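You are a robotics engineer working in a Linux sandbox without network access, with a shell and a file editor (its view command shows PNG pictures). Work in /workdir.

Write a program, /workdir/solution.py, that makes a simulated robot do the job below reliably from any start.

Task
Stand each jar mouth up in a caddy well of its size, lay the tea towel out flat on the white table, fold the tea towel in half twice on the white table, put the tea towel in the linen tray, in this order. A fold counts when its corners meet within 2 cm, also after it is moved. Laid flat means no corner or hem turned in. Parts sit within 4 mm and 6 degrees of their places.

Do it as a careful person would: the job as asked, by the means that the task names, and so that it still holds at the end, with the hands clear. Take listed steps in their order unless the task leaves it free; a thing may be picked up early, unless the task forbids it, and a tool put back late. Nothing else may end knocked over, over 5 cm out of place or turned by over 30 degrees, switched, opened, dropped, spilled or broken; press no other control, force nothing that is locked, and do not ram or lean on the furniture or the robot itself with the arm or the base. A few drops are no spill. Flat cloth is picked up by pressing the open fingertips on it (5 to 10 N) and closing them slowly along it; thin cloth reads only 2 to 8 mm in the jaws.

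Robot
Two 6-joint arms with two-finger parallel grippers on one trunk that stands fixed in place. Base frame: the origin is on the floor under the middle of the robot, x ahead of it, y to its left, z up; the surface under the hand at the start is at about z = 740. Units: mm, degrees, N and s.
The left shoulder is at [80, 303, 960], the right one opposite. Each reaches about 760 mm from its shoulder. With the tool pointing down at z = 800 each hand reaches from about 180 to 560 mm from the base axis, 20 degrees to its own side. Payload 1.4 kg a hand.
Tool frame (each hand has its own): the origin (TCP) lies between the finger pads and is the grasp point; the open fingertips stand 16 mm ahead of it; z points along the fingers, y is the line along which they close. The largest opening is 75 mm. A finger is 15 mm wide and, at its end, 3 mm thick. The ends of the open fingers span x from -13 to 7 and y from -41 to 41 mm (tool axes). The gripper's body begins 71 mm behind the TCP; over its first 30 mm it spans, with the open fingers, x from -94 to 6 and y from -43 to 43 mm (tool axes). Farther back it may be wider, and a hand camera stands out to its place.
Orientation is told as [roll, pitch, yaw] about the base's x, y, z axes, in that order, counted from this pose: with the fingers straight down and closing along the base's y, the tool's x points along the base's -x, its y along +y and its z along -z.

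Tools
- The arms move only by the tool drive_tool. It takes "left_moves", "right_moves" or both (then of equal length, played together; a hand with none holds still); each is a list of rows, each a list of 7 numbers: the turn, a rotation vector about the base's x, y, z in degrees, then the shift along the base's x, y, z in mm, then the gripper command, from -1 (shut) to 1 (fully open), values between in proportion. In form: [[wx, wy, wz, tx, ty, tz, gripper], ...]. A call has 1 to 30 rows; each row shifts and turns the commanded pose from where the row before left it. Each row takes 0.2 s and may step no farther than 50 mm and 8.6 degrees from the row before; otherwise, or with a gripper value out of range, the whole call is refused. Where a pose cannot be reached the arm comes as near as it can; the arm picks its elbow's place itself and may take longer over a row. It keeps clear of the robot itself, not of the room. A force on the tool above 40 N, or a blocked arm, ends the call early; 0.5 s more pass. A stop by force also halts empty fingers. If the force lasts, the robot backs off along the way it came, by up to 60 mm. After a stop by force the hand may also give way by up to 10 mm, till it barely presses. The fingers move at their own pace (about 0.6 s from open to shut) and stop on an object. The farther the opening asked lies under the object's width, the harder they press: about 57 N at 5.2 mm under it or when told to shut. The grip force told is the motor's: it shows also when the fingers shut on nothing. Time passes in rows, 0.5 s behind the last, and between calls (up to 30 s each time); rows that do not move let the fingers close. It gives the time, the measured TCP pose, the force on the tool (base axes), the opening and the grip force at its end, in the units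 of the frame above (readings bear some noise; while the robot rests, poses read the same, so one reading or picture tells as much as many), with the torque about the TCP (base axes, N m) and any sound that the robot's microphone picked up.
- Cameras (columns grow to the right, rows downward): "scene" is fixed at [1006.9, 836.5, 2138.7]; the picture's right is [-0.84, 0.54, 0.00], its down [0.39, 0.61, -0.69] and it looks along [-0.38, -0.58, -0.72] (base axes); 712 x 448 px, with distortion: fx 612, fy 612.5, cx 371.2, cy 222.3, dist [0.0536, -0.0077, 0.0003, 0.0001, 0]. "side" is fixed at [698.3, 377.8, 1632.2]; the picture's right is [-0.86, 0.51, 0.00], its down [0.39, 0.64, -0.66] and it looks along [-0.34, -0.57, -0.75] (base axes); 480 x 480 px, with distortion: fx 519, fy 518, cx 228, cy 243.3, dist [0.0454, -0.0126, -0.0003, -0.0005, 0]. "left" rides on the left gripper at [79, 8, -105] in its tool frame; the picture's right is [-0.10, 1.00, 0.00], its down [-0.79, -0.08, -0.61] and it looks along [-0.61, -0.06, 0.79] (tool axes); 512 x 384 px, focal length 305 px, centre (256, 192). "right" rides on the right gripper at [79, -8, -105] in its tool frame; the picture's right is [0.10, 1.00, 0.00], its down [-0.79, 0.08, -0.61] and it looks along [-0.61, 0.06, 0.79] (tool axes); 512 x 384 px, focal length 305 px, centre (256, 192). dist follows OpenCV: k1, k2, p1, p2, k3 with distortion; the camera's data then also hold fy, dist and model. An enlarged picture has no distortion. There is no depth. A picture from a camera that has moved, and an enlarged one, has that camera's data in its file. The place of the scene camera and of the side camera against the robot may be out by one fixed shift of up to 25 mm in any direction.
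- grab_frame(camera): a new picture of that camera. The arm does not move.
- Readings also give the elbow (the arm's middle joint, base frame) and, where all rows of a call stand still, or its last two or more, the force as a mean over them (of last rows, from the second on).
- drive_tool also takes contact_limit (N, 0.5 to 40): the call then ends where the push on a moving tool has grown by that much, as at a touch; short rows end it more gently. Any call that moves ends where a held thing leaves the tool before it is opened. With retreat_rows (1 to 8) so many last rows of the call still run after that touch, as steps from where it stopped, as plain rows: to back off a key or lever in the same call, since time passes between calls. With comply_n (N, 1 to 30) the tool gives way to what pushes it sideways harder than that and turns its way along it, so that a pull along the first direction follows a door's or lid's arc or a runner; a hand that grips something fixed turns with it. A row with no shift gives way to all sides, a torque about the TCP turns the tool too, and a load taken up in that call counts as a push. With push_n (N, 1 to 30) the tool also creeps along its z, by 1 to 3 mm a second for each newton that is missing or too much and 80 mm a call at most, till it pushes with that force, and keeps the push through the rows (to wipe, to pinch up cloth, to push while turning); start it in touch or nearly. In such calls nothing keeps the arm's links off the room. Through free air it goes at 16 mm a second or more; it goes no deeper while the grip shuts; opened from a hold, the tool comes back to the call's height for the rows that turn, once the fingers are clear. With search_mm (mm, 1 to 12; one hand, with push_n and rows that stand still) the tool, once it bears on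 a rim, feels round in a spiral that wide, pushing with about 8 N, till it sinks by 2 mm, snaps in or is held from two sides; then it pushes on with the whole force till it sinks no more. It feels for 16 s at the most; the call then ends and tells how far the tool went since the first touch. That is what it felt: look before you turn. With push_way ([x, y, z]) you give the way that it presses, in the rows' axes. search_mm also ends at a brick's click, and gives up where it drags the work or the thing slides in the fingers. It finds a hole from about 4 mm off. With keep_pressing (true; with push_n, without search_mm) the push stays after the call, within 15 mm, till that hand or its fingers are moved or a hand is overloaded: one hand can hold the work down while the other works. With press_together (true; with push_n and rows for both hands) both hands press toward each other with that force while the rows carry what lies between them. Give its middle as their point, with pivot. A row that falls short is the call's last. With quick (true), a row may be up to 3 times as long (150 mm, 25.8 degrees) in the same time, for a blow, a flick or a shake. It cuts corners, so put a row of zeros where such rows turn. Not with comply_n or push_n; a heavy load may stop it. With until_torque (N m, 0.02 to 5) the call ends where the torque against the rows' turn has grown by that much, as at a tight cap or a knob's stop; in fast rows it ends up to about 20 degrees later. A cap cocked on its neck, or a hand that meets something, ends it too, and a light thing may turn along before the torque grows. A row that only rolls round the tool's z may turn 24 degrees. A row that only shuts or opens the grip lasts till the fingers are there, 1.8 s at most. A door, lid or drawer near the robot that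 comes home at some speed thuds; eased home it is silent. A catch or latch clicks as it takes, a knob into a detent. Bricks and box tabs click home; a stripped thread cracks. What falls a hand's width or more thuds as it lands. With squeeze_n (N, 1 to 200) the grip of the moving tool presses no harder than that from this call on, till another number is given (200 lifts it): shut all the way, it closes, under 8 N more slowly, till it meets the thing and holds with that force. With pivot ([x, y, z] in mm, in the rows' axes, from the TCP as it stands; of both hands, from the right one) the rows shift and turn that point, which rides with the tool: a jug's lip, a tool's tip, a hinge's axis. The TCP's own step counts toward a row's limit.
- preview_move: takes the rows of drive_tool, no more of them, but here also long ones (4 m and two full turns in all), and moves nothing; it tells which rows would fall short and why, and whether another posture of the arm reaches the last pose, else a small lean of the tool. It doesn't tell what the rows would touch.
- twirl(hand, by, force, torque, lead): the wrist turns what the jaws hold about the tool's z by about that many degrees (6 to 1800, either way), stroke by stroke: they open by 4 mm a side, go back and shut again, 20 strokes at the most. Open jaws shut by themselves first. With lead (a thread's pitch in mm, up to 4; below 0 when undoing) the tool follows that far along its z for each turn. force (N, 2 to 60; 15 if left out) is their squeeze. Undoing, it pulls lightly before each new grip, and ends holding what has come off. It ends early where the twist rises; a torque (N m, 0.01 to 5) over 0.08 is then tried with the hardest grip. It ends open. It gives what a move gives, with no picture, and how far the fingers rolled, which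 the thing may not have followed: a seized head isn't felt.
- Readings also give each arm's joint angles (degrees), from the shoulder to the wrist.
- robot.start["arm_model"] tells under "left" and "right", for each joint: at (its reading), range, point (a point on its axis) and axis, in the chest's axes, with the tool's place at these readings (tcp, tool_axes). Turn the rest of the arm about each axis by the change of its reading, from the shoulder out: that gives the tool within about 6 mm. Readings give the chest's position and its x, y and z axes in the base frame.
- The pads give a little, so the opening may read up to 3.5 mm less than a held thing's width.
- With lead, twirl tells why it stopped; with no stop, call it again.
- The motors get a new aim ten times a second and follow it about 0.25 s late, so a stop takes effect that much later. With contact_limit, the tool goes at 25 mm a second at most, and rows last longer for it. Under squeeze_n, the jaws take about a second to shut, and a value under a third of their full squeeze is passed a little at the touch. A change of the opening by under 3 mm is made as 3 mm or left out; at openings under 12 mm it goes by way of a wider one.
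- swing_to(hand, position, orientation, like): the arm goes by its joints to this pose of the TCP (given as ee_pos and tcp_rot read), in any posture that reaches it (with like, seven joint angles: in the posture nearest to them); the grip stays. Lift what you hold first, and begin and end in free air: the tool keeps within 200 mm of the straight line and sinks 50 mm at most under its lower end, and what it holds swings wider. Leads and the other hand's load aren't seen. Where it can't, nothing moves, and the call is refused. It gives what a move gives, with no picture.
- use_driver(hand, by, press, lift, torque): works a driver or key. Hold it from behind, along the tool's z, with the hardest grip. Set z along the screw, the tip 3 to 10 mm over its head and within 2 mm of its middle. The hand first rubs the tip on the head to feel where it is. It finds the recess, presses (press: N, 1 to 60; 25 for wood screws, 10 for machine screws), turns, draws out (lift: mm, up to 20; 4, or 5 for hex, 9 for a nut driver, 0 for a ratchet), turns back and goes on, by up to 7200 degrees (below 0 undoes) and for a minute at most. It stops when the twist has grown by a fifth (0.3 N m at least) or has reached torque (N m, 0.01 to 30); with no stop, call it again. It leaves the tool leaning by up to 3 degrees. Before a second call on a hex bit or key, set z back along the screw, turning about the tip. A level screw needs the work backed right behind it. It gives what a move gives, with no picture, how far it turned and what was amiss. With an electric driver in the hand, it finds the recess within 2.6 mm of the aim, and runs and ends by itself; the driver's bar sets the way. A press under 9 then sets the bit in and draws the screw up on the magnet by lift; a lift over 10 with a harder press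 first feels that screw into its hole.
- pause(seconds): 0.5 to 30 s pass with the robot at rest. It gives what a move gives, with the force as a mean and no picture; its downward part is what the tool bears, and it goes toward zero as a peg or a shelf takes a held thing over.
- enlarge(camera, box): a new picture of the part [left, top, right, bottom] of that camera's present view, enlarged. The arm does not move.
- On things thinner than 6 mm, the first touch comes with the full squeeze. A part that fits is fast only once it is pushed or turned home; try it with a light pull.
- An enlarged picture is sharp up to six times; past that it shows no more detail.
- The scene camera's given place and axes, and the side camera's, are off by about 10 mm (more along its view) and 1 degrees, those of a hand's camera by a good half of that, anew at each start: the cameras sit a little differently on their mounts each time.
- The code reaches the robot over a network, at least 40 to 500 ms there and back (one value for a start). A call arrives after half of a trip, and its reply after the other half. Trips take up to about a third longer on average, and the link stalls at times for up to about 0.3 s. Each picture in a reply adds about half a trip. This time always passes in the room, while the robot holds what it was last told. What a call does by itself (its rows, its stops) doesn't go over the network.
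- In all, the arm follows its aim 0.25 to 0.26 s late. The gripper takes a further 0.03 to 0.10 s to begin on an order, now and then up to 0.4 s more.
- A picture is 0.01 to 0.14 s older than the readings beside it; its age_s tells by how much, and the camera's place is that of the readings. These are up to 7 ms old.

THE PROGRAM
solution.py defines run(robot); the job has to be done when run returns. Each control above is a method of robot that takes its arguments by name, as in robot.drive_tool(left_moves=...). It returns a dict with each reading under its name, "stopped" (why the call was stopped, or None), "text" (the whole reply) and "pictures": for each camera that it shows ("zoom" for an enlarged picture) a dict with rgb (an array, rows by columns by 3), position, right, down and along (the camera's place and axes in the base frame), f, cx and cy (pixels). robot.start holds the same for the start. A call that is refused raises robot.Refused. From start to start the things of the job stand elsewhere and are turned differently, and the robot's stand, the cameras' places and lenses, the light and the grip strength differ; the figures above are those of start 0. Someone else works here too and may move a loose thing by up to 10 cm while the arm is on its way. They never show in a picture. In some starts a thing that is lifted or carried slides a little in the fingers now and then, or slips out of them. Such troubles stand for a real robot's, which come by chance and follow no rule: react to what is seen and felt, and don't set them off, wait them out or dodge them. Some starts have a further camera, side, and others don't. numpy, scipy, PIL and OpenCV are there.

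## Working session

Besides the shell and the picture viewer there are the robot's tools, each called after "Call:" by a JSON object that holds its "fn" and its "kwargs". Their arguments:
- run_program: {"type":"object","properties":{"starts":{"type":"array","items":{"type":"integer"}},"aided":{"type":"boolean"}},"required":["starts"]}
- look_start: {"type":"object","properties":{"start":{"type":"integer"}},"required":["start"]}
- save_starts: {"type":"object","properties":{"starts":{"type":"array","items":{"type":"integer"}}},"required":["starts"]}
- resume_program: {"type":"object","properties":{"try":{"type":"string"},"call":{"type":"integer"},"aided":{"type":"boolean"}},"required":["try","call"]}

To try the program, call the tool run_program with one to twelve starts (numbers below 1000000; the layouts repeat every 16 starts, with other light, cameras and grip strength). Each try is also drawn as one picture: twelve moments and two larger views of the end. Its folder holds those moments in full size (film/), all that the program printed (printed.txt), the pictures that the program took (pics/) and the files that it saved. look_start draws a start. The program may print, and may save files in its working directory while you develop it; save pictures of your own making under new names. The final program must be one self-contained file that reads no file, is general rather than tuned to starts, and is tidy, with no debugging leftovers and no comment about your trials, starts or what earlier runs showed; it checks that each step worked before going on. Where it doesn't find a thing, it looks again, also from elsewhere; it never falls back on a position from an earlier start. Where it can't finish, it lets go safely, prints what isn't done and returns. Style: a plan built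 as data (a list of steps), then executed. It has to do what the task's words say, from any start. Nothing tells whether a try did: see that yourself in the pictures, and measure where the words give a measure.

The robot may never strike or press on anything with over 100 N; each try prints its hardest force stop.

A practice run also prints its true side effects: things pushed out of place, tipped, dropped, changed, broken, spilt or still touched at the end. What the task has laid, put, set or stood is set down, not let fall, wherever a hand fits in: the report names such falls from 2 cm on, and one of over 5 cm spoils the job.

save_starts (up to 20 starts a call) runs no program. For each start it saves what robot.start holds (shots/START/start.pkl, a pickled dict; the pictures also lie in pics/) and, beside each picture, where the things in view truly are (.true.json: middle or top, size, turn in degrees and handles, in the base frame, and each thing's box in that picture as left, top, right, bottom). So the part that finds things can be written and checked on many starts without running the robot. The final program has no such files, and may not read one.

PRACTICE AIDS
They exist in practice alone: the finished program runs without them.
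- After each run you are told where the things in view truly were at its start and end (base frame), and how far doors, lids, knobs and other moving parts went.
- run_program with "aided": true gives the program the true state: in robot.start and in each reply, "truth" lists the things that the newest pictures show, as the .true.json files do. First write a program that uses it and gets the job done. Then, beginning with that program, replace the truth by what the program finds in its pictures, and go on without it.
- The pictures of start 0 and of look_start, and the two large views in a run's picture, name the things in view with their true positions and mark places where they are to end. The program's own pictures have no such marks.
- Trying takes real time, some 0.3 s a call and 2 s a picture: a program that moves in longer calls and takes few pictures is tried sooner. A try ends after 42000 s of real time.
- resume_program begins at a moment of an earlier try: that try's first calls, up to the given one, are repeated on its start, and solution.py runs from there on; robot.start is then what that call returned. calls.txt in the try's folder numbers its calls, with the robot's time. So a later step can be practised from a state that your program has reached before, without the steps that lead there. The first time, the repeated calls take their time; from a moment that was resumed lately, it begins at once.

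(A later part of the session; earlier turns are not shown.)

```bash
cd /workdir && cat src/72_towel_haul.py src/74_towel_steps.py
```

```text
# ------------------------------------------------------------------------------- hauling the towel

HOVER, NEAR = 70.0, 20.0
HAND_ANGLES = [np.array([0, 180]) * DEG, np.arange(-75, 76, 15) * DEG,
               np.arange(-70, 91, 10) * DEG, np.arange(-60, 61, 15) * DEG]
SUBSTEPS, TOP = 6, 4


@dataclass
class Pinch:
    """How the fingers take up cloth and put it down.

    They come down this far open, with their middle `lead` outward of the point at which they meet,
    press with `force`, and stay open by `bulk` at least when they have caught enough.
    `strictness` tells how much the direction in which they close matters, `within` how much the
    place does. They draw the cloth over the table by `drag` and let go at the height `drop`.
    """
    opening: float
    lead: float
    strictness: float
    within: float
    drop: float
    drag: float = 70.0
    force: float = 4.0
    bulk: float = 1.4
    loop: float = 20.0
    easing: float = 0.0


# A light pinch with both fingers on the cloth takes the top layer alone.
CORNER_PINCH = Pinch(opening=50, lead=25, strictness=3, within=6, drop=28)
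TIP_PINCH = Pinch(opening=54, lead=27, strictness=0.5, within=10, drop=28)
PEELING_PINCH = Pinch(opening=42, lead=0, strictness=3, within=4, drop=25)
FIRST_FOLD_PINCH = Pinch(opening=46, lead=0, strictness=6, within=2.5, drop=13, drag=120)
SECOND_FOLD_PINCH = Pinch(opening=56, lead=0, strictness=12, within=2.5, drop=15, drag=140, force=12, bulk=3)
RESTING_TOUCH = Pinch(opening=14, lead=0, strictness=0.1, within=15, drop=0, force=2)
TOWING_PINCH = Pinch(opening=54, lead=27, strictness=6, within=4, drop=16, force=8, bulk=3)


@dataclass
class Pull:
    """What one hand does with the towel.

    The fingers meet at the first point of the track, let go at its last point and then move on by
    `sweep`. `outward` is the heading of the line of the fingers that is wanted at each point.
    """
    arm: Arm
    track: np.ndarray
    outward: np.ndarray
    sweep: np.ndarray


def canted_attitude(yaw, lean, cant):
    return turn_about(2, yaw) @ turn_about(0, cant) @ attitude(0, lean)


def cheapest_sequence(costs, axes, weight):
    """The cheapest way through one grid of costs after the other; steps cost their square.

    It never moves along the first axis. Returns the cost and the values of the axes on the way.
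    """
    totals = [costs[0]]
    for cost in costs[1:]:
        total = totals[-1]
        for index, axis in enumerate(axes[1:], 1):
            steps = weight * (axis[:, None] - axis) ** 2
            total = np.moveaxis((np.moveaxis(total, index, -1)[..., None] + steps).min(axis=-2), -1, index)
        totals.append(total + cost)
    grid = np.stack(np.meshgrid(*axes, indexing="ij"), axis=-1).reshape(-1, len(axes))
    way = [grid[totals[-1].argmin()]]
    for total in totals[-2::-1]:
        steps = np.where(grid[:, 0] == way[0][0], weight * norm(grid - way[0]) ** 2, np.inf)
        way.insert(0, grid[(total.ravel() + steps).argmin()])
    return totals[-1].min(), np.array(way)


class Haul:
    """One or two hands pinch the towel, take it along their tracks and let go of it."""

    def __init__(self, station, pulls, kind, stretching=False):
        self.kind = kind
        self.station, self.rig, self.room, self.stretching = station, station.rig, station.room, stretching
        self.pulls, self.paths, costs = pulls, {}, {}
        for pull in pulls * len(pulls):
            costs[pull.arm], self.paths[pull.arm] = self.steer(pull)
            self.cost = sum(costs.values())
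            if self.cost > 1e3 or len(self.paths) == len(pulls) and self.mutual_gap > 20:
                return
        self.cost += 1e3 * (self.mutual_gap < 8)

    @property
    def mutual_gap(self):
        if len(self.paths) < 2:
            return np.inf
        (arm, path), (other, other_path) = self.paths.items()
        return gap_between(arm, path, other, other_path, (self.kind.opening,) * 2).min()

    def steer(self, pull):
        """The cost and the joint path of the best attitudes of a hand along its track."""
        arm, other = pull.arm, self.rig.other(pull.arm)
        spot, beyond = pull.track[0] + self.kind.lead * heading(pull.outward[0]), pull.track[-1] + pull.sweep
        tips = np.vstack([spot + HOVER * UP, spot, pull.track[1:], beyond, beyond + HOVER * UP])
        yaws = np.pad(pull.outward, (1, 2), mode="edge") + np.pi / 2
        flip, twist, lean, cant = np.meshgrid(*HAND_ANGLES, indexing="ij")
        costs = []
        for index, (tip, yaw) in enumerate(zip(tips, yaws)):
            joints = arm.reach_tip(tip, canted_attitude(yaw + flip + twist, lean, cant))
            margin = 6 + 2 * arm.slack(joints) / DEG
            usable = (margin > 6) & ((index != 1) | (cant == 0))
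            for opening in np.linspace(self.kind.opening, 0, 4 if index == 1 else 1):
                margin[usable] = np.minimum(margin[usable], self.room.clearance(arm, joints[usable], opening) - 4)
            usable &= margin > 0
            if not usable.any():
                return np.inf, None
            if other in self.paths:
                gaps = gap_between(arm, joints[usable], other, self.paths[other][index * SUBSTEPS], (self.kind.opening,) * 2)
                margin[usable] = np.minimum(margin[usable], np.maximum(gaps - 14, (gaps - 14) / 6))
            at_rest = index in (1, len(tips) - 3)
            posture = (self.kind.strictness * twist ** 2 + cant ** 2 + 0.3 * lean ** 2) * (3 if at_rest else 0.3)
            costs.append(np.where(usable, 3 * np.exp(-np.maximum(margin, -20) / 7) + posture, 1e4))
        cost, angles = cheapest_sequence(costs, HAND_ANGLES, 2.0)
        angles[:, 0] += yaws
        stations = np.arange(len(tips)) * SUBSTEPS
        tips, angles = (resample(values, stations, np.arange(stations[-1] + 1)) for values in (tips, angles))
        path = arm.reach_tip(tips, canted_attitude(angles[:, :2].sum(axis=1), angles[:, 2], angles[:, 3]))
        is_sound = (arm.slack(path).min() > -2.5 * DEG and abs(np.diff(path, axis=0)).max() < 20 * DEG
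                    and self.room.clearance(arm, path, self.kind.opening).min() > 2)
        return cost + 1e3 * (not is_sound), path

    def shifted(self, arm, index, shift):
        """An arm's posture at a point or part of its path, with the hand shifted."""
        return arm.shift_tip(self.paths[arm][index], shift)

    def approach(self, towel):
        station = self.station
        station.park(*[arm for arm in station.arms if arm not in self.paths] or [self.pulls[1].arm])
        for arm, path in self.paths.items():
            arm.opening = self.kind.opening
            station.travel(arm, path[0], rest=2)
        if any(map(towel.has_moved, station.watch(surroundings(towel.outline, 60)))):
            raise Trouble("the tea towel has been moved")

    def press(self, arms, force):
        """Presses open fingertips on their spots; those that come down beside them try again."""
        shifts = {arm: np.zeros(3) for arm in arms}
        for attempt in range(4):
            self.rig.follow({arm: straight(arm, arm.joints, self.shifted(arm, SUBSTEPS, shift + NEAR * UP))
                             for arm, shift in shifts.items()}, speed=0.4, rest=0)
            self.rig.follow({arm: [self.shifted(arm, SUBSTEPS, shift - 3 * UP)] for arm, shift in shifts.items()},
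                            speed=0.15, press=force, rest=2)
            misses = {arm: at_height(arm.tip - arm.tip_at(self.paths[arm][SUBSTEPS]), 0.0) for arm in shifts}
            shifts = {arm: shifts[arm] - 0.8 * miss for arm, miss in misses.items() if norm(miss) > self.kind.within + attempt}
            if not shifts:
                return

    def gather(self, arms):
        """Closes pressed fingers slowly along the cloth, then eases them off the table and shuts them on the loop."""
        rig, kind, aims = self.rig, self.kind, {}
        openings = np.linspace(kind.opening, kind.loop, 5)
        for pull in self.pulls:
            arm, line = pull.arm, at_height(pull.arm.pose[1][:, 1], 0.0)
            inward = arm.shift_tip(arm.joints, -kind.lead * line * (line @ heading(pull.outward[0]))) - arm.joints
            aims[arm] = arm.aim + np.outer(np.minimum(1.5 - 1.2 * openings / kind.opening, 1), inward)
        with suppress(Slip):
            rig.send({arm: aims[arm] for arm in arms}, openings)
        with suppress(Slip):
            if kind.easing:
                rig.follow({arm: [arm.shift_tip(arm.joints, kind.easing * UP)] for arm in arms})
        for _ in range(3):
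            with suppress(Slip):
                return rig.set_jaws(dict.fromkeys(arms, 0.0))

    def pinch(self):
        """Takes up the cloth, trying again and harder where the fingers catch too little."""
        rig, arms, kind = self.rig, list(self.paths), self.kind
        for attempt in range(4):
            self.press(arms, kind.force + 1.5 * attempt)
            self.gather(arms)
            arms = [arm for arm in arms if arm.width < kind.bulk]
            if not arms:
                return
            rig.follow({arm: [self.shifted(arm, SUBSTEPS, NEAR * UP)] for arm in arms}, speed=0.3)
            rig.set_jaws(dict.fromkeys(arms, kind.opening))
        raise Trouble("the fingers do not catch the towel")

    def advance(self, first, last, speed=0.6):
        """Follows a part of the paths; cloth that slips from one hand in the air is still laid down by the other."""
        parts = {arm: path[first:last + 1] for arm, path in self.paths.items()}
        try:
            self.rig.follow(parts, speed, rest=2)
        except Slip:
            reached = first + sum(norm(part - arm.joints) for arm, part in parts.items()).argmin()
            if reached < 2.5 * SUBSTEPS:
                raise
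            self.advance(reached, last, speed)

    def span(self, index):
        return norm(np.subtract(*(arm.tip_at(path[index]) for arm, path in self.paths.items())))

    def stretch(self, first, last):
        """Parts the hands along their paths till the cloth holds them back, and keeps them that far apart."""
        one, two = self.paths
        steps = int(np.clip(np.ceil((self.span(last) - self.span(first)) / 35), 1, last - first))
        for index in np.linspace(first, last, steps + 1)[1:].round().astype(int):
            self.advance(index, index, speed=0.3)
            if self.span(index) - norm(one.tip - two.tip) > 22:
                break
        inward = unit(two.tip - one.tip) * max(self.span(last) - norm(one.tip - two.tip), 0) / 2
        for arm, shift in ((one, inward), (two, -inward)):
            self.paths[arm][last:] = self.shifted(arm, slice(last, None), shift)

    def carry(self):
        first, top, last = SUBSTEPS + 2, (TOP + 1) * SUBSTEPS, -2 * SUBSTEPS - 1
        if self.stretching:
            self.advance(first, top)
            first = top + SUBSTEPS
            self.stretch(top, first)
        self.advance(first, last)
        self.rig.settle({arm: path[last] for arm, path in self.paths.items()}, within=6, tries=1)

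    def release(self):
        self.rig.set_jaws(dict.fromkeys(self.paths, self.kind.opening))
        self.rig.follow({arm: path[-2 * SUBSTEPS:] for arm, path in self.paths.items()}, speed=0.4)

    def run(self, towel):
        self.approach(towel)
        self.pinch()
        self.carry()
        self.release()


class Slide(Haul):
    """Fingertips that rest on the towel move all its layers over the table together."""

    def run(self, towel):
        self.approach(towel)
        self.press(list(self.paths), self.kind.force)
        self.rig.follow({arm: path[SUBSTEPS:-2 * SUBSTEPS] for arm, path in self.paths.items()},
                        speed=0.4, press=self.kind.force, rest=2, sliding=True)
        self.rig.follow({arm: arm.shift_tip(np.tile(arm.joints, (3, 1)), np.outer([15, 40, HOVER], UP)) for arm in self.paths}, speed=0.4)


def best_haul(station, options, enough=3):
    """The best of the first few options that the arms can carry out; each is a cost and what makes a haul."""
    found = []
    for cost, pulls, kind, *rest in sorted(options, key=lambda option: option[0]):
        haul = (Slide if kind is RESTING_TOUCH else Haul)(station, pulls, kind, *rest)
        if haul.cost < 1e3:
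            found.append((cost + haul.cost, haul))
        if len(found) == enough:
            break
    return min(found, key=lambda option: option[0], default=(0, None))[1]


# -------------------------------------------------------------- spreading, folding and putting away

GRIP_ALONG, GRIP_INWARD, CREASE_ROLL, SLIDE_LAG = 31.0, 13.0, 3.0, 7 * DEG


def reach_cost(room, arm, points):
    """Roughly how awkward it is for a hand to work at some points."""
    radius = norm((points - arm.base)[..., :2])
    free = [room.free_space(at_height(points, z)) - needed for z, needed in ((TABLE_Z + 50, 25), (TRUNK_BOTTOM + 25, 35))]
    return 3 * np.exp(-np.min([*free, (625 - radius) / 3, (radius - 190) / 2], axis=0).clip(min=-200) / 15)


def working_cost(room, arms, points):
    """Roughly how awkward it is for one or two hands to work at their points at the same time."""
    cost = sum(reach_cost(room, arm, spots) for arm, spots in zip(arms, points))
    if len(arms) == 2:
        forearms = ([(spots + share * (arm.base - spots))[..., :2] for share in (0, 0.22, 0.45)]
                    for arm, spots in zip(arms, points))
        cost += 3 * np.exp((140 - np.min([norm(a - b) for a, b in itertools.product(*forearms)], axis=0)) / 35)
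        line, middle = points[0] - points[1], (points[0] + points[1]) / 2
        cost += (wrap(bearing(line) - np.pi / 2 + 0.7 * bearing(middle), np.pi) * 600 / (norm(line) + 1)) ** 2
    return cost


def towing_cost(room, edges, ways):
    """How far from straight the way into the tray is for an edge of the towel that faces some way."""
    ahead = at_height(room.tray.middle - edges, 0.0)
    bends = wrap(bearing(ahead) - bearing(ways)), wrap(bearing(ahead) - bearing(room.tray.axes[:, 1]), np.pi)
    return 8 * np.square(bends).sum(axis=0) + norm(ahead) / 300


def best_places(room, outline, facing, cost_of, count=5):
    """Poses (cost, middle, axes) for a shape on the table: clear of all else, and little turned.

    The outline is given in the shape's own axes, which now have the heading `facing`. `cost_of`
    is handed a function that places such points in all poses, and gives the further cost of each.
    """
    middles, axes = table_points(room.table, 20), turn_about(2, np.arange(0, 360, 10) * DEG)
    middles = middles[room.open_table(middles) > 70]

    def placed(points):
        return middles[:, None, None] + at_height(points, 0.0) @ np.swapaxes(axes, 1, 2)

    costs = 3 * np.exp((12 - room.open_table(placed(outline)).min(axis=-1)) / 15)
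    costs += 1.5 * wrap(bearing(axes[..., 0]) - facing) ** 2 + cost_of(placed)
    for _ in range(count if len(middles) else 0):
        spot, turn = np.unravel_index(costs.argmin(), costs.shape)
        yield costs[spot, turn], middles[spot], axes[turn]
        costs[np.outer(norm(middles - middles[spot]) < 50, axes[:, :, 0] @ axes[turn, :, 0] > 0.9)] = np.inf


def laying_track(start, end, way, hang, kind):
    """Lifts cloth that hangs this far clear of the table, halts there, then trails it down taut along `way`."""
    heights = [hang + 20, hang - 6, *kind.drop + (hang - kind.drop) * np.array([0.78, 0.45, 0.04, 0])]
    descent = end - np.outer([1, 0.94, 0.6, 0.32, 0.1, 0], (hang + kind.drag) * way) + np.outer(heights, UP)
    rise = np.array([[0, 0], [0.02, 0.12], [0.22, 0.45], [0.58, 0.8], [1, 1]])
    return np.vstack([start + (descent[0] - start) * rise[:, [0, 0, 1]], descent])


def round_shoulder(arm, track):
    """The track with its rise bent round an arm's shoulder, and the angle by which the arm swivels."""
    ends, track = at_height(track[[0, TOP]] - arm.base, 0.0), track.copy()
    swivels, radii = (np.interp([0.28, 0.62], (0, 1), values) for values in (bearing(ends), norm(ends)))
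    track[2:TOP] = at_height(arm.base + heading(swivels) * np.maximum(radii, 390)[:, None], track[2:TOP, 2] + 30)
    return track, np.diff(bearing(ends))[0]


def laying_pulls(arms, grips, outwards, along, track, way, span=None):
    """The pulls that take a held line along a track and turn it across `way`, and a cost for crossed arms."""
    track, swivel = round_shoulder(arms[0], track) if len(arms) == 1 else (track, 0.0)
    places, turn = (grips - grips.mean(axis=0)) @ along, swivel + wrap(bearing(left_of(way)) - bearing(along) - swivel)
    parted = places * span / np.ptp(places) if span else places
    turns, is_past_top = np.interp(np.arange(len(track)), [1, TOP], [0, turn]), np.arange(len(track)) > TOP
    line = heading(bearing(along) + turns)
    pulls = [Pull(arm, track + line * np.where(is_past_top, late, early)[:, None], bearing(outward) + turns,
                  (12 if span else 28) * way + 6 * np.sign(late) * line[-1] + 11 * UP)
             for arm, outward, early, late in zip(arms, outwards, places, parted)]
    return pulls, np.exp(5 * (line @ unit(arms[0].base - arms[-1].base)).max())


def lays(station, grips, outwards, along, size, kind, span=None):
    """Ways to pinch the towel at some points, lift it and lay it on the table with the held line leading.

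    The cloth comes to lie left of that line, which runs `along`, and is expected to have this size,
    along the line and across it. With a `span`, two hands pull it taut and part by that much at most.
    """
    room, front, options = station.room, size[1] / 2, []
    is_fold = kind in (FIRST_FOLD_PINCH, SECOND_FOLD_PINCH)
    hang = np.hypot(size[1], size[0] / 2 * (len(grips) == 1)) - (18 if is_fold else GRIP_INWARD)
    ahead, behind = max(0.3 * kind.drag, 0), max(0.7 * kind.drag, -60)
    outline = rectangle_outline((front + (ahead + behind) / 2, size[0] / 2), 0, 40, None, 0).points + [(ahead - behind) / 2, 0, 0]

    def cost_of(arms, placed):
        stops = np.array([front, -front, front - hang - kind.drag])
        sides = np.linspace(-0.5, 0.5, len(arms)) * (span or np.ptp(grips @ along))
        cost = working_cost(room, arms, [placed([(x, y) for x in stops]) for y in sides]).sum(axis=-1)
        ends = placed([(front - 15, 0), (15 - front, 0)])
        if kind is SECOND_FOLD_PINCH:
            cost += towing_cost(room, ends[..., 0, :], ends[..., 0, :] - ends[..., 1, :])
        elif kind is not FIRST_FOLD_PINCH and (size[0] > size[1] or len(arms) == 1):
            cost += 2 * working_cost(room, station.arms, [ends, ends[..., ::-1, :]]).min(axis=-1)
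        return cost

    for arms in itertools.permutations(station.arms, len(grips)):
        for placing, middle, axes in best_places(room, outline, bearing(along) - np.pi / 2, partial(cost_of, arms)):
            way = axes[:, 0]
            track = laying_track(grips.mean(axis=0), middle + (front - 18) * way, way, hang, kind)
            pulls, crossing = laying_pulls(arms, grips, outwards, along, track, way, span)
            options.append((working_cost(room, arms, grips) + placing + crossing, pulls, kind, bool(span)))
    return options


def corner_grip(towel, end, along, inward):
    """Where to pinch the corner from which a hem runs `along`."""
    x, y = np.array([along, inward]) @ (towel.points - end).T
    across = y[(abs(x - GRIP_ALONG) < 8) & (y > -25)].min(initial=25) + GRIP_INWARD
    return end + across * inward + along * (x[(abs(y - across) < 6) & (x > -25)].min(initial=25) + GRIP_ALONG)


def hem_spreads(station, towel, start, end, kind):
    along = unit(end - start)
    grips = np.array([corner_grip(towel, point, way * along, left_of(along)) for point, way in ((start, 1), (end, -1))])
    size = (TOWEL_LENGTH, TOWEL_WIDTH) if norm(end - start) > TOWEL_WIDTH + 15 else (TOWEL_WIDTH, TOWEL_LENGTH)
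    return lays(station, grips, (-along, along), unit(grips[1] - grips[0]), size, kind, size[0] - 2 * GRIP_ALONG + 25)


def tip_spreads(station, towel, tips, kind):
    """Ways to stretch the towel between two of its tips or, by one tip, to bring it within reach of both hands."""
    outwards = np.array([unit(tip - towel.points[norm(towel.points - tip) < 70].mean(axis=0)) for tip in tips])
    grips = tips - (GRIP_ALONG + 5) * outwards
    if len(tips) == 1:
        return lays(station, grips, outwards, left_of(outwards[0]), (TOWEL_WIDTH / 2, TOWEL_LENGTH), kind)
    return [option for order in ([0, 1], [1, 0]) for option in lays(
        station, grips[order], outwards[order], unit(grips[order[1]] - grips[order[0]]),
        (TOWEL_LENGTH + 50, TOWEL_WIDTH), kind, TOWEL_LENGTH + 45)]


def spreads(station, towel, held, peeling=False):
    """Lists of ways to open the towel, the most promising first; none takes it just where it was last held."""
    def is_new(*points):
        return any(norm(held - point).min(initial=1e3) > 75 for point in points)

    for drag, hem in itertools.product((CORNER_PINCH.drag, 20, -70), sorted(towel.hems(), key=lambda hem: hem.flaw)):
        if hem.alignment > 0.28 and 220 < norm(hem.end - hem.start) < 1.05 * TOWEL_LENGTH and is_new(hem.start, hem.end):
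            yield hem_spreads(station, towel, hem.start, hem.end, replace(PEELING_PINCH if peeling else CORNER_PINCH, drag=drag))
    pairs = sorted(itertools.combinations(towel.tips(), 2), key=lambda pair: -norm(pair[0] - pair[1]))
    for tips in [pair for pair in pairs if is_new(*pair)][:3] + [[tip] for tip in towel.tips()]:
        yield tip_spreads(station, towel, np.array(tips), PEELING_PINCH if peeling else TIP_PINCH)


def folds(station, towel, kind):
    """Ways to halve the towel's length: lifted by its middle line and pulled taut, it hangs and lies down folded."""
    options, sides = [], side_lengths(towel.corners)
    for side in np.argsort(sides)[:2]:
        first, second, third, fourth = np.roll(towel.corners, -side, axis=0)
        start, end = (first + fourth) / 2, (second + third) / 2
        along = unit(end - start)
        grips = np.array([start + 18 * along, end - 18 * along]) + CREASE_ROLL * left_of(along)
        options += lays(station, grips, [left_of(along)] * 2, along, (sides[side], sides[side - 1] / 2), kind, sides[side] - 36 + 22)
    return options


def slides(station, towel):
    """Ways to slide and turn the towel to where both hands can take it by the line that halves its length."""
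    room, options, sides = station.room, [], np.roll(towel.corners, -1, axis=0) - towel.corners
    middle, facing, shares = towel.corners.mean(axis=0), bearing(max(sides, key=norm)), np.linspace(0, 1, 6)
    half = np.array([norm(sides).max(), norm(sides).min()]) / 2
    outline = rectangle_outline(half, 0, 40, None, 0).points

    def cost_of(placed):
        ends = placed([(0, half[1] - 18), (0, 18 - half[1])])
        return 4 * working_cost(room, station.arms, [ends, ends[..., ::-1, :]]).min(axis=-1)

    for placing, goal, axes in best_places(room, outline, facing, cost_of, 8):
        turn = wrap(bearing(axes[:, 0]) - facing)
        turns, middles = shares * (turn + np.clip(turn, -SLIDE_LAG, SLIDE_LAG)), middle + np.outer(shares, goal - middle)
        swept = middles[:, None] + outline @ np.swapaxes(turn_about(2, facing + turns), 1, 2)
        placing += 3 * np.exp(-room.open_table(swept).min() / 10)
        for angle in np.arange(0, 360, 15) * DEG:
            radius = ((half - 25) / (abs(heading(angle - facing)[:2]) + 1e-6)).min()
            spokes = heading(angle + turns) * (radius + 5 * (shares > 0))[:, None]
            tracks = [middles + spokes, middles - spokes]
            pulls = [Pull(arm, track, bearing(spokes[0]) + np.pi / 2 + 0.5 * (turns + turns.mean()), 10 * UP)
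                     for arm, track in zip(station.arms, tracks)]
            crossing = np.exp(-5 * unit(spokes)[:, 1].min())
            options.append((placing + crossing + working_cost(room, station.arms, tracks).max(), pulls, RESTING_TOUCH))
    return sorted(options, key=lambda option: option[0])[:16]


def stowings(station, towel, closed_side):
    """Ways to tow the folded towel over the rim into the tray, by the middle of the crease on one side."""
    room, options = station.room, []
    middles = (towel.corners + np.roll(towel.corners, -1, axis=0)) / 2
    edge = middles[(unit(middles - towel.middle) @ closed_side).argmax()]
    outward, half = unit(edge - middles.mean(axis=0)), norm(edge - middles.mean(axis=0))
    grip = edge - GRIP_ALONG * outward + (room.tray.outside(edge) < 0) * (TRAY_FLOOR - TABLE_Z) * UP
    shares, heights = [0, 0.04, 0.11, 0.27, 0.46, 0.64, 0.79, 0.91, 1], [0, 12, 30, 47, 47, 46, 40, 30, TOWING_PINCH.drop]
    for arm, quarter in itertools.product(station.arms, range(4)):
        way = heading(room.tray.place[2] + quarter * np.pi / 2)
        end = at_height(room.tray.middle, TRAY_FLOOR) + (half - GRIP_ALONG + 10) * way
        curve = CubicHermiteSpline([0, 1], [grip, end], norm(end - grip) * np.array([outward, way]))
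        turn = wrap(bearing(way) - bearing(outward))
        headings = bearing(outward) + np.interp(shares, [0.05, 0.7], [0, turn])
        pull = Pull(arm, curve(shares) + np.outer(heights, UP), headings, 5 * way + 10 * UP)
        cost = reach_cost(room, arm, pull.track[[0, -1]]).sum() + 8 * turn ** 2 + 4 * (quarter % 2 == 0)
        options.append((cost, [pull], TOWING_PINCH))
    return options


@dataclass
class Shape:
    """The least and the greatest short and long sides of an oblong, and how ragged it may be."""
    least: tuple
    most: tuple
    raggedness: float

    def fits(self, towel):
        return (towel.sides > self.least).all() and (towel.sides < self.most).all() and towel.raggedness < self.raggedness


FLAT = Shape((299, 377), (325, 404), 16)
HALVED = Shape((175, 295), (203, 325), 18)
QUARTERED = Shape((125, 165), (175, 215), 22)


class TowelWork:
    """The steps with the towel. After each haul it is looked at anew."""

    def __init__(self, station):
        self.station, self.held, self.leading_side = station, np.zeros((0, 3)), None

    @cached_property
    def towel(self):
        return see_towel(self.station, self.station.room.towel)

    def haul(self, choices):
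        """Carries out the best haul from the first list of ways that has a feasible one."""
        station, towel = self.station, self.towel
        haul = next(filter(None, (best_haul(station, options) for options in choices)), None)
        del self.towel
        if not haul:
            raise Trouble("the tea towel is out of reach")
        self.held, station.room.towel = np.zeros((0, 3)), table_points(station.room.table)[:, :2]
        try:
            haul.run(towel)
        except Trouble:
            station.let_go()
            return
        self.held = at_height([pull.track[-1] for pull in haul.pulls], TABLE_Z)
        self.leading_side = unit(at_height(sum(pull.sweep for pull in haul.pulls), 0.0))
        near = np.vstack([np.linspace(pull.track[TOP + 2:], haul.pulls[0].track[TOP + 2:], 6) for pull in haul.pulls])
        station.room.towel = surroundings(near, 45)[:, :2]

    def spread(self):
        best_area = self.towel.area if len(self.held) else 0.0
        for _ in range(10):
            if FLAT.fits(self.towel):
                return
            peeling = self.towel.area < min(1.05 * best_area, 0.7 * TOWEL_AREA)
            best_area = 0.0 if peeling else self.towel.area
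            self.haul(spreads(self.station, self.towel, self.held, peeling))
        if not FLAT.fits(self.towel):
            raise Trouble("the tea towel does not come to lie flat")

    def fold(self, kind, before, after):
        """Folds the towel; where it lies too awkwardly for that, it is laid out anew first."""
        station = self.station
        for _ in range(4):
            if before.fits(self.towel):
                self.haul(itertools.chain([folds(station, self.towel, kind)], spreads(station, self.towel, self.held)))
        if not after.fits(self.towel):
            raise Trouble("the corners of the fold do not meet")

    def stow(self):
        station, room = self.station, self.station.room
        for _ in range(4):
            locate_tray(station, station.overlook(station.arms, room.tray.middle + square_steps(240, 60)))
            self.haul([stowings(station, self.towel, self.leading_side)])
            locate_tray(station, self.towel.views)
            if not QUARTERED.fits(self.towel):
                raise Trouble("the folds have come apart")
            if room.tray.outside(self.towel.outline).max() < 0:
                return
        raise Trouble("the tea towel does not lie within the tray")
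```

```bash
cd /workdir && cat src/70_towel_see.py src/80_plan.py dev/x_r.py dev/kit2.py dev/r.sh
```

```text
# -------------------------------------------------------------------------------- seeing the towel

TOWEL_LENGTH, TOWEL_WIDTH, CLOTH_Z = 388.0, 310.0, TABLE_Z + 2
TOWEL_AREA = TOWEL_LENGTH * TOWEL_WIDTH
OUTLINE_STEP = 4.0


def blue_cells(grid, view, shown):
    """Those of the cells shown that are clearly bluer than the white table, with the stripes between them."""
    shade = np.log(grid.map(view, blur(view.rgb, 0.8), CLOTH_Z) + 12)
    tint = shade[..., 2] - shade[..., 0]
    tint -= np.clip(np.percentile(np.append(tint[shown], 0), 25), -0.25, 0.08)
    level = np.clip(0.45 * np.median(np.append(tint[shown & (tint > 0.2)], 1)), 0.14, 0.22)
    blue = cv2.morphologyEx(np.uint8(shown & (tint > level)), cv2.MORPH_OPEN, disc(1))
    return cv2.morphologyEx(blue, cv2.MORPH_CLOSE, disc(7))


def shaded_cells(grid, eye, box, top):
    """The cells of the table that a box covers or hides from an eye."""
    corners = at_height(box.corners, top)
    shadow = eye + (corners - eye) * (eye[2] - TABLE_Z) / max(eye[2] - top, 20)
    hull = cv2.convexHull(grid.to_cells(np.vstack([corners, shadow])).astype(np.int32))
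    return cv2.fillConvexPoly(np.zeros(grid.points.shape[:2], np.uint8), hull, 1) > 0


def thread_directions(colours):
    """The direction of the towel's check in each cell, as a complex number of four times its angle."""
    down, right = np.gradient(blur(np.log(colours[..., 0] + 20), 1.0))
    slope = right + 1j * down
    return slope ** 4 / (abs(slope) ** 3 + 1e-9)


def cloth_and_bare(room, grid, view):
    """The cells in which a view shows the towel, and those in which it shows that the towel is not."""
    shown = grid.shown(view, CLOTH_Z) & ~shaded_cells(grid, view.position, room.caddy, SAFE_HEIGHT)
    blue = blue_cells(grid, view, shown & (room.table.outside(grid.points) < -5))
    return blue, cv2.erode(np.uint8(shown), disc(3)) & (1 - blue)


def side_lengths(corners):
    return norm(np.roll(corners, -1, axis=0) - corners)


def evenly_spaced(ring):
    ring = np.vstack([ring, ring[0]])
    way = np.concatenate([[0], np.cumsum(norm(np.diff(ring, axis=0)))])
    return resample(ring, way, np.arange(0, way[-1] + 1e-6, OUTLINE_STEP))


def with_pale_border(outline, views):
    """The outline of the blue, widened as far as the stripes that cross it go on."""
    def smooth(values, length):
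        return gaussian_filter1d(values, length / OUTLINE_STEP, axis=0, mode="wrap")

    outline, offsets = smooth(outline, 3), np.arange(-5.0, 14)
    normals = left_of(unit(np.roll(outline, 3, axis=0) - np.roll(outline, -3, axis=0)))
    points = at_height(outline[:, None] + offsets[:, None] * normals[:, None], CLOTH_Z)
    echo = np.zeros(points.shape[:2])
    for view in views:
        red = sample(np.where(view.unhidden(), np.log(view.rgb[..., 0] + np.float32(20)), np.nan), view.project(points))
        stripes = red - smooth(red, 10)
        echo += np.where(np.isfinite(stripes).all(axis=1, keepdims=True), stripes * stripes[:, :1], 0)
    echo = smooth(echo, 14)
    border = np.minimum.accumulate(echo > 0.3 * echo[:, :1], axis=1).sum(axis=1) + offsets[0] - 1
    return evenly_spaced(outline + median_filter(np.maximum(border, 0), 21, mode="wrap")[:, None] * normals)


@dataclass
class Hem:
    """A straight stretch of the outline; `flaw` tells by how much it is unlike a whole side of the towel."""
    start: np.ndarray
    end: np.ndarray
    alignment: float
    flaw: float


class Towel:
    """The towel's outline on the table, anticlockwise: where some view shows it and none shows bare table."""

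    def __init__(self, room, views):
        self.room, self.views, self.grid = room, views, Grid(room.table.middle, 560, 2)
        grid = self.grid
        cloth, bare = np.max([cloth_and_bare(room, grid, view) for view in views], axis=0)
        blue = cv2.morphologyEx(cv2.morphologyEx(cloth & (1 - bare), cv2.MORPH_OPEN, disc(1)), cv2.MORPH_CLOSE, disc(7))
        contours, _ = cv2.findContours(blue, cv2.RETR_EXTERNAL, cv2.CHAIN_APPROX_NONE)
        contour = max(contours, key=cv2.contourArea, default=np.zeros((1, 1, 2), np.int32))[::-1, 0]
        self.share_seen = cv2.dilate(bare, disc(5))[contour[:, 1], contour[:, 0]].mean()
        self.outline = with_pale_border(evenly_spaced(at_height(grid.to_room(contour), TABLE_Z)), views)
        self.area = cv2.contourArea(np.float32(self.outline[:, :2]))
        self.mask = cv2.fillPoly(0 * blue, [np.rint(grid.to_cells(self.outline)).astype(np.int32)], 1)
        self.points = at_height(grid.points[self.mask > 0], TABLE_Z)
        self.middle, self.footprint = self.points.mean(axis=0), grid.points[::7, ::7][self.mask[::7, ::7] > 0]

    def depth(self, points):
        """How far points lie inside the outline."""
        inside = cv2.distanceTransform(self.mask, cv2.DIST_L2, 5)
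        return self.grid.cell * sample(inside, self.grid.to_cells(points), 0)

    def has_moved(self, view):
        """Whether a view shows bare table where the towel was, or, if that lay flat, cloth beside it."""
        cloth, bare = cloth_and_bare(self.room, self.grid, view)
        beside = 1 - cv2.dilate(self.mask, disc(14 if self.raggedness < 15 else 60))
        return (bare & cv2.erode(self.mask, disc(11)) | cloth & beside & cv2.dilate(self.mask, disc(40))).sum() > 200

    @property
    def sides(self):
        """The lengths of the sides, in two pairs of a short and a long one."""
        return np.sort(side_lengths(self.corners).reshape(2, 2))

    @property
    def raggedness(self):
        """How far the outline strays from the four-sided figure that fits it."""
        sides = np.linspace(self.corners, np.roll(self.corners, -1, axis=0), 80).reshape(-1, 1, 3)
        distances = norm(sides - self.outline)
        return max(distances.min(axis=0).max(), distances.min(axis=1).max())

    def tips(self):
        """The points of the outline that stand out most, the farthest first."""
        tips = []
        for point in self.outline[np.argsort(-norm(self.outline - self.middle))]:
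            if all(norm(point - tip) > 110 for tip in tips):
                tips.append(point)
        return tips

    def hems(self):
        """The straight stretches of the outline, with how well each runs along the check."""
        count, spans = len(self.outline), np.arange(int(1.4 * TOWEL_LENGTH / OUTLINE_STEP))
        ahead = self.outline[(np.arange(count)[:, None] + spans) % count] - self.outline[:, None]
        bulge = np.tril(abs(left_of(unit(ahead)) @ np.swapaxes(ahead, 1, 2))).max(axis=2)
        merit = (norm(ahead) - 3 * bulge) * (bulge < 3 + 0.04 * norm(ahead))
        threads, hems = self.grid.merge(self.views, CLOTH_Z, thread_directions)[self.mask > 0], []
        while merit.max() > 110:
            first, span = np.unravel_index(merit.argmax(), merit.shape)
            start, along, length = self.outline[first], unit(ahead[first, span]), norm(ahead[first, span])
            offset = (np.arange(count)[:, None] - first) % count
            merit[(offset < span - 3) | (offset + spans > count + 3)] = 0
            x, y = (self.points - start) @ along, (self.points - start) @ left_of(along)
            band = threads[(x > 0) & (x < length) & (y > bulge[first, span] + 5) & (y < 70)]
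            alignment = (band.sum() * np.exp(-4j * bearing(along))).real / (abs(band).sum() + 1e-9)
            overhang = np.ptp(np.append(x[y < 60], [0, length])) - length
            shortfall = min(abs(length + 8 - side) for side in (TOWEL_WIDTH, TOWEL_LENGTH))
            hems.append(Hem(start, start + length * along, alignment, overhang + shortfall))
        return hems

    @cached_property
    def corners(self):
        """The corners, anticlockwise, of the four-sided figure that fits the outline."""
        corners = at_height(cv2.boxPoints(cv2.minAreaRect(np.float32(self.outline[:, :2]))), TABLE_Z)
        for _ in range(3):
            normals = left_of(unit(np.roll(corners, -1, axis=0) - corners))
            nearest = abs(self.outline @ normals.T - (corners * normals).sum(axis=1)).argmin(axis=1)
            if np.bincount(nearest, minlength=4).min() < 5:
                break
            lines = np.array([cv2.fitLine(np.float32(self.outline[nearest == side, :2]), cv2.DIST_HUBER, 0, 0.01, 0.01)
                              for side in range(4)])[..., 0]
            lines = np.cross(at_height(lines[:, 2:], 1.0), at_height(lines, 0.0))
            crossings = np.cross(np.roll(lines, 1, axis=0), lines)
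            if abs(crossings[:, 2]).min() < 0.7:
                break
            corners = at_height(crossings / crossings[:, 2:], TABLE_Z)
        return corners


def see_towel(station, near=None):
    """Looks for the towel around some points, and all over the table if it is not wholly there."""
    room, views = station.room, []
    for attempt in range(4):
        points = table_points(room.table, 45)
        if near is not None:
            points = points[norm(points[:, None, :2] - near[:, :2]).min(axis=1) < 70]
        views += station.overlook(station.arms, points)
        if attempt == 1:
            station.park(showing=points)
        if attempt < 2:
            views += station.watch(surroundings(points, 40))
        towel = Towel(room, views)
        near = towel.footprint if towel.area > 0.1 * TOWEL_AREA else None
        if near is not None and towel.share_seen > 0.98 - 0.15 * attempt:
            room.towel = near
            return towel
    raise Trouble("the tea towel is not in sight")


# ---------------------------------------------------------------------------------------- the plan

@dataclass
class Step:
    """A part of the job. If it fails and has tries left, the work goes on `back` steps before it."""
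    aim: str
    action: Callable
    tries: int = 1
    back: int = 0


def make_plan(station):
    towel = TowelWork(station)
    return [
        Step("find the things on the table", partial(survey, station), tries=3),
        Step("stand the jars in the caddy", partial(stand_jars, station)),
        Step("lay the tea towel out flat", towel.spread, tries=2),
        Step("fold the tea towel in half", partial(towel.fold, FIRST_FOLD_PINCH, FLAT, HALVED), tries=4, back=1),
        Step("fold the tea towel in half again", partial(towel.fold, SECOND_FOLD_PINCH, HALVED, QUARTERED), tries=3, back=2),
        Step("put the tea towel in the linen tray", towel.stow, tries=3, back=3),
        Step("take the hands clear", station.park, tries=2),
    ]


def run(robot):
    station = Station(robot)
    plan, done = make_plan(station), 0
    while done < len(plan):
        step = plan[done]
        try:
            step.action()
            done += 1
        except (Trouble, ValueError, IndexError, cv2.error) as trouble:
            step.tries -= 1
            with suppress(Trouble):
                station.let_go()
                station.park()
            if not step.tries:
                print(f"Not done: {'; '.join(step.aim for step in plan[done:-1] or plan[-1:])} ({trouble}).")
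                return
            done -= step.back
def experiment(robot):
    st=restore(robot,'/workdir/runs/026_start1/t325.pk'); L,R=st.arms
    f=FIRST_FOLD_PINCH; f.opening,f.drop=42,6
    fold1(st); slide(st,true_halved(st))
    k=SECOND_FOLD_PINCH; k.force,k.drag,k.opening,k.easing,k.loop,k.drop=8,140,72,7,36,6
    h=best_haul(st,folds(st,true_halved(st),k)); say(show_haul(h))
    def pinch(arms):
        h.gather(arms)
        for n in range(2):
            thick=[a for a in arms if a.width>6.5]
            if thick: tell(st,'thick',cants(st)); st.rig.set_jaws(dict.fromkeys(thick,18)); st.rig.set_jaws(dict.fromkeys(thick,0))
    show_run(st,h,'L2',pinch=pinch)
def corners(st): return at_height(towel_truth(st,SPY),TABLE_Z)
def go(st,h):
    assert h.cost<1e3,h.cost
    try:
        for a,p in h.paths.items(): a.opening=h.kind.opening; st.travel(a,p[0],rest=2)
    except Trouble:
        st.park()
        for a,p in h.paths.items(): st.travel(a,p[0],rest=2)
def drag(st,moves,force=2.5,opening=20):
    """moves: {arm:(spot,shift)}"""
    kind=Pinch(opening,0,0.3,8,0); rig=st.rig
    h=Haul(st,[Pull(a,s+np.outer([0,.5,1],d),np.full(3,np.pi/2),10*UP) for a,(s,d) in moves.items()],kind); go(st,h)
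    h.press(list(moves),force); goals={a:a.tip+d for a,(s,d) in moves.items()}; tell(st,'pressed',[a.force.round() for a in moves])
    for k in range(7):
        errs={a:at_height(g-a.tip,0.) for a,g in goals.items()}; say('  left',[e[:2].round(1) for e in errs.values()],[round(a.tip[2]-740,1) for a in errs],[a.force[2] for a in errs])
        aims={}
        for a,e in errs.items():
            if norm(e)>1.8:
                dq=a.shift_tip(a.joints,e)-a.joints; aims[a]=a.aim+np.outer([.4,.8,1,1],dq)
        if not aims or k==6: break
        rig.send(aims)
    rig.follow({a:[a.shift_tip(a.joints,z*UP) for z in (15,40,70)] for a in moves},speed=.4); tell(st,'dragged',[(d[:2]).round() for s,d in moves.values()])
def closeups(st,points,label):
    for p in points:
        a=st.arms[int(p[1]<0)]; vs=st.overlook([a],at_height(p,TABLE_Z)+square_steps(50,50),enlarged=True)
        for v in vs:
            im=np.zeros((234,312,3),np.uint8); k=min(312/v.rgb.shape[1],234/v.rgb.shape[0]); x=cv2.resize(v.rgb,None,fx=k,fy=k,interpolation=cv2.INTER_AREA)[:234,:312]; im[:x.shape[0],:x.shape[1]]=x[...,::-1]; cv2.putText(im,label,(3,14),0,.5,(0,0,220),1); FILM.append(im)
    film(st,None,[])
def arc_track(start,end,rise,drop):
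    t=np.array([0,12,35,62,90,118,142,163,180])*DEG
    return start+np.outer((1-np.cos(t))/2,end-start)+np.outer(rise*np.sin(t)+drop*t/np.pi,UP)
def over(st,h,label,cam='scene'):
    say(label,'cost',round(h.cost,1),round(min(h.mutual_gap,999))); me=h.pulls[0].arm.name+'!'
    idle=[a for a in st.arms if a not in h.paths]
    if idle: st.park(*idle)
    go(st,h); mid=lambda k:np.mean([p.track[k] for p in h.pulls],0); box=surroundings([mid(0),at_height(mid(-1),TABLE_Z)],90,70)
    h.pinch(); tell(st,'closed',[(p.arm.tip-p.track[0]).round() for p in h.pulls]); film(st,surroundings(mid(0),100),[me,cam],label+' shut')
    top=5*SUBSTEPS; h.advance(SUBSTEPS+2,top); tell(st,'top'); film(st,box,[me,cam],'top')
    h.advance(top,7*SUBSTEPS); film(st,box,[me,cam],'down')
    h.advance(7*SUBSTEPS,-2*SUBSTEPS-1); h.rig.settle({a:p[-2*SUBSTEPS-1] for a,p in h.paths.items()},within=2,tries=2); tell(st,'laid',[(p.arm.tip-p.track[-1]).round() for p in h.pulls]); film(st,box,[me,cam],'laid')
    h.release(); tell(st,'released'); film(st,box,[me,cam],'free')
def first_fold(st,roll=14,force=7):
    globals()['CREASE_ROLL']=roll; FIRST_FOLD_PINCH.force=force
    tw=see_towel(st,st.room.towel); c0=corners(st); h=best_haul(st,folds(st,tw,FIRST_FOLD_PINCH)); say(show_haul(h))
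    go(st,h); h.pinch(); tell(st,'pinched',[(p.arm.tip-p.track[0]).round() for p in h.pulls]); h.carry(); h.release(); tell(st,'fold1')
    way=unit(at_height(sum(p.sweep for p in h.pulls),0.)); return [int(k) for k in np.argsort(c0@way)[:2]],way
def align(st,tops,way,short=4):
    c=corners(st); mid=c.mean(0); moves={}
    for k in tops: moves[st.arms[int(c[k,1]<mid[1])]]=(c[k]+25*way+25*unit(mid-c[k]),c[k^1]+short*way-c[k])
    drag(st,moves)
def cants(st): return [(a.name[0],round(a.pose[1][2,1]/DEG,1),(a.tip-[0,0,740]).round(1),a.force.round(),a.width,a.grip_force) for a in st.arms if a.tip[2]<770]
def second_fold(st,way,shares,kind):
    c=corners(st); a,b=(c[0]+c[1])/2,(c[2]+c[3])/2; m=(a+b)/2; options=[]; u=left_of(unit(b-a)); u*=np.sign(u@way)
    for s in (1,-1):
        g=m+np.outer(shares[::s],u); options+=lays(st,g,[left_of(s*u)]*len(g),s*u,(190,155),kind)
    h=best_haul(st,options,5); say(show_haul(h)); return h
def show_run(st,h,label,cam='scene',pinch=None):
    mes=[p.arm.name+'!' for p in h.pulls]; mid=lambda k:np.mean([p.track[k] for p in h.pulls],0)
    idle=[a for a in st.arms if a not in h.paths]
    if idle: st.park(*idle)
    go(st,h); h.press(list(h.paths),h.kind.force); say('pressed',cants(st)); (pinch or h.gather)(list(h.paths)); tell(st,'closed',cants(st)); film(st,surroundings(mid(0),130),mes,label+' shut')
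    top=(TOP+1)*SUBSTEPS; h.advance(SUBSTEPS+2,top); h.stretching and h.stretch(top,top+SUBSTEPS); tell(st,'top'); film(st,surroundings(at_height(mid(TOP),TABLE_Z),100,170),['scene','side'],'top')
    h.advance(top+SUBSTEPS,top+2*SUBSTEPS+2); tell(st,'touch'); film(st,surroundings(at_height(mid(TOP+2),TABLE_Z),120,120),['side'],'touch')
    h.advance(top+2*SUBSTEPS+2,-2*SUBSTEPS-1); h.rig.settle({a:p[-2*SUBSTEPS-1] for a,p in h.paths.items()},within=6,tries=1); tell(st,'laid'); end=surroundings(at_height(mid(-3),TABLE_Z),125)
    h.release(); c=tell(st,'released'); film(st,end,mes+[cam],'free'); return c
def twist(st,mid,turn,shift=(0,0,0),force=6,opening=75):
    kind=Pinch(opening,0,12,8,0); k=np.linspace(0,1,5)
    h=best_haul(st,[(0,[Pull(a,mid+np.outer(k,shift),o+k*turn,10*UP)],kind) for a in st.arms for o in np.arange(4)*np.pi/4],8); say('twist',show_haul(h))
    a=h.pulls[0].arm; st.park(st.rig.other(a)); go(st,h); h.press([a],force); p=h.paths[a]
    st.rig.follow({a:p[SUBSTEPS:-2*SUBSTEPS]},.5,press=force,rest=2,sliding=True); tell(st,'twisted',cants(st))
    st.rig.follow({a:p[-2*SUBSTEPS:]},.4); film(st,surroundings(mid,220),['scene','side'],'twisted')
def quad(P):
    import types; P=at_height(np.array(P),TABLE_Z)
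    return types.SimpleNamespace(corners=P if np.cross(P[1]-P[0],P[2]-P[1])[2]>0 else P[::-1])
def true_halved(st):
    c=corners(st); a,b=(c[0]+c[1])/2,(c[2]+c[3])/2; u=left_of(unit(b-a)); m=truth_map(st,SPY)(SPY.known['tea towel']['centre']); u*=np.sign(u@(m-a))
    return quad([a,b,b+190*u,a+190*u])
def fold1(st):
    globals()['CREASE_ROLL']=2.5; FIRST_FOLD_PINCH.force=7
    h=best_haul(st,folds(st,quad(corners(st)),FIRST_FOLD_PINCH)); say(show_haul(h))
    go(st,h); h.pinch(); tell(st,'pinched',[(p.arm.tip-p.track[0]).round() for p in h.pulls]); h.carry(); h.release(); tell(st,'fold1')
def slide(st,tw):
    h=best_haul(st,slides(st,tw)); say('slide',show_haul(h)); h.approach=lambda t:go(st,h); h.run(None); tell(st,'slid',[(p.arm.tip-p.track[-1]).round() for p in h.pulls])
    film(st,surroundings(np.mean([p.track[-1] for p in h.pulls],0),220),['scene'],'slid')
#!/bin/bash
cd /workdir; date; d=$(ls -dt runs/*/ | head -1); echo $d; cat $d/out.txt | dev/c.sh | cut -c1-220; cp $d/film1.png view/a.png
```

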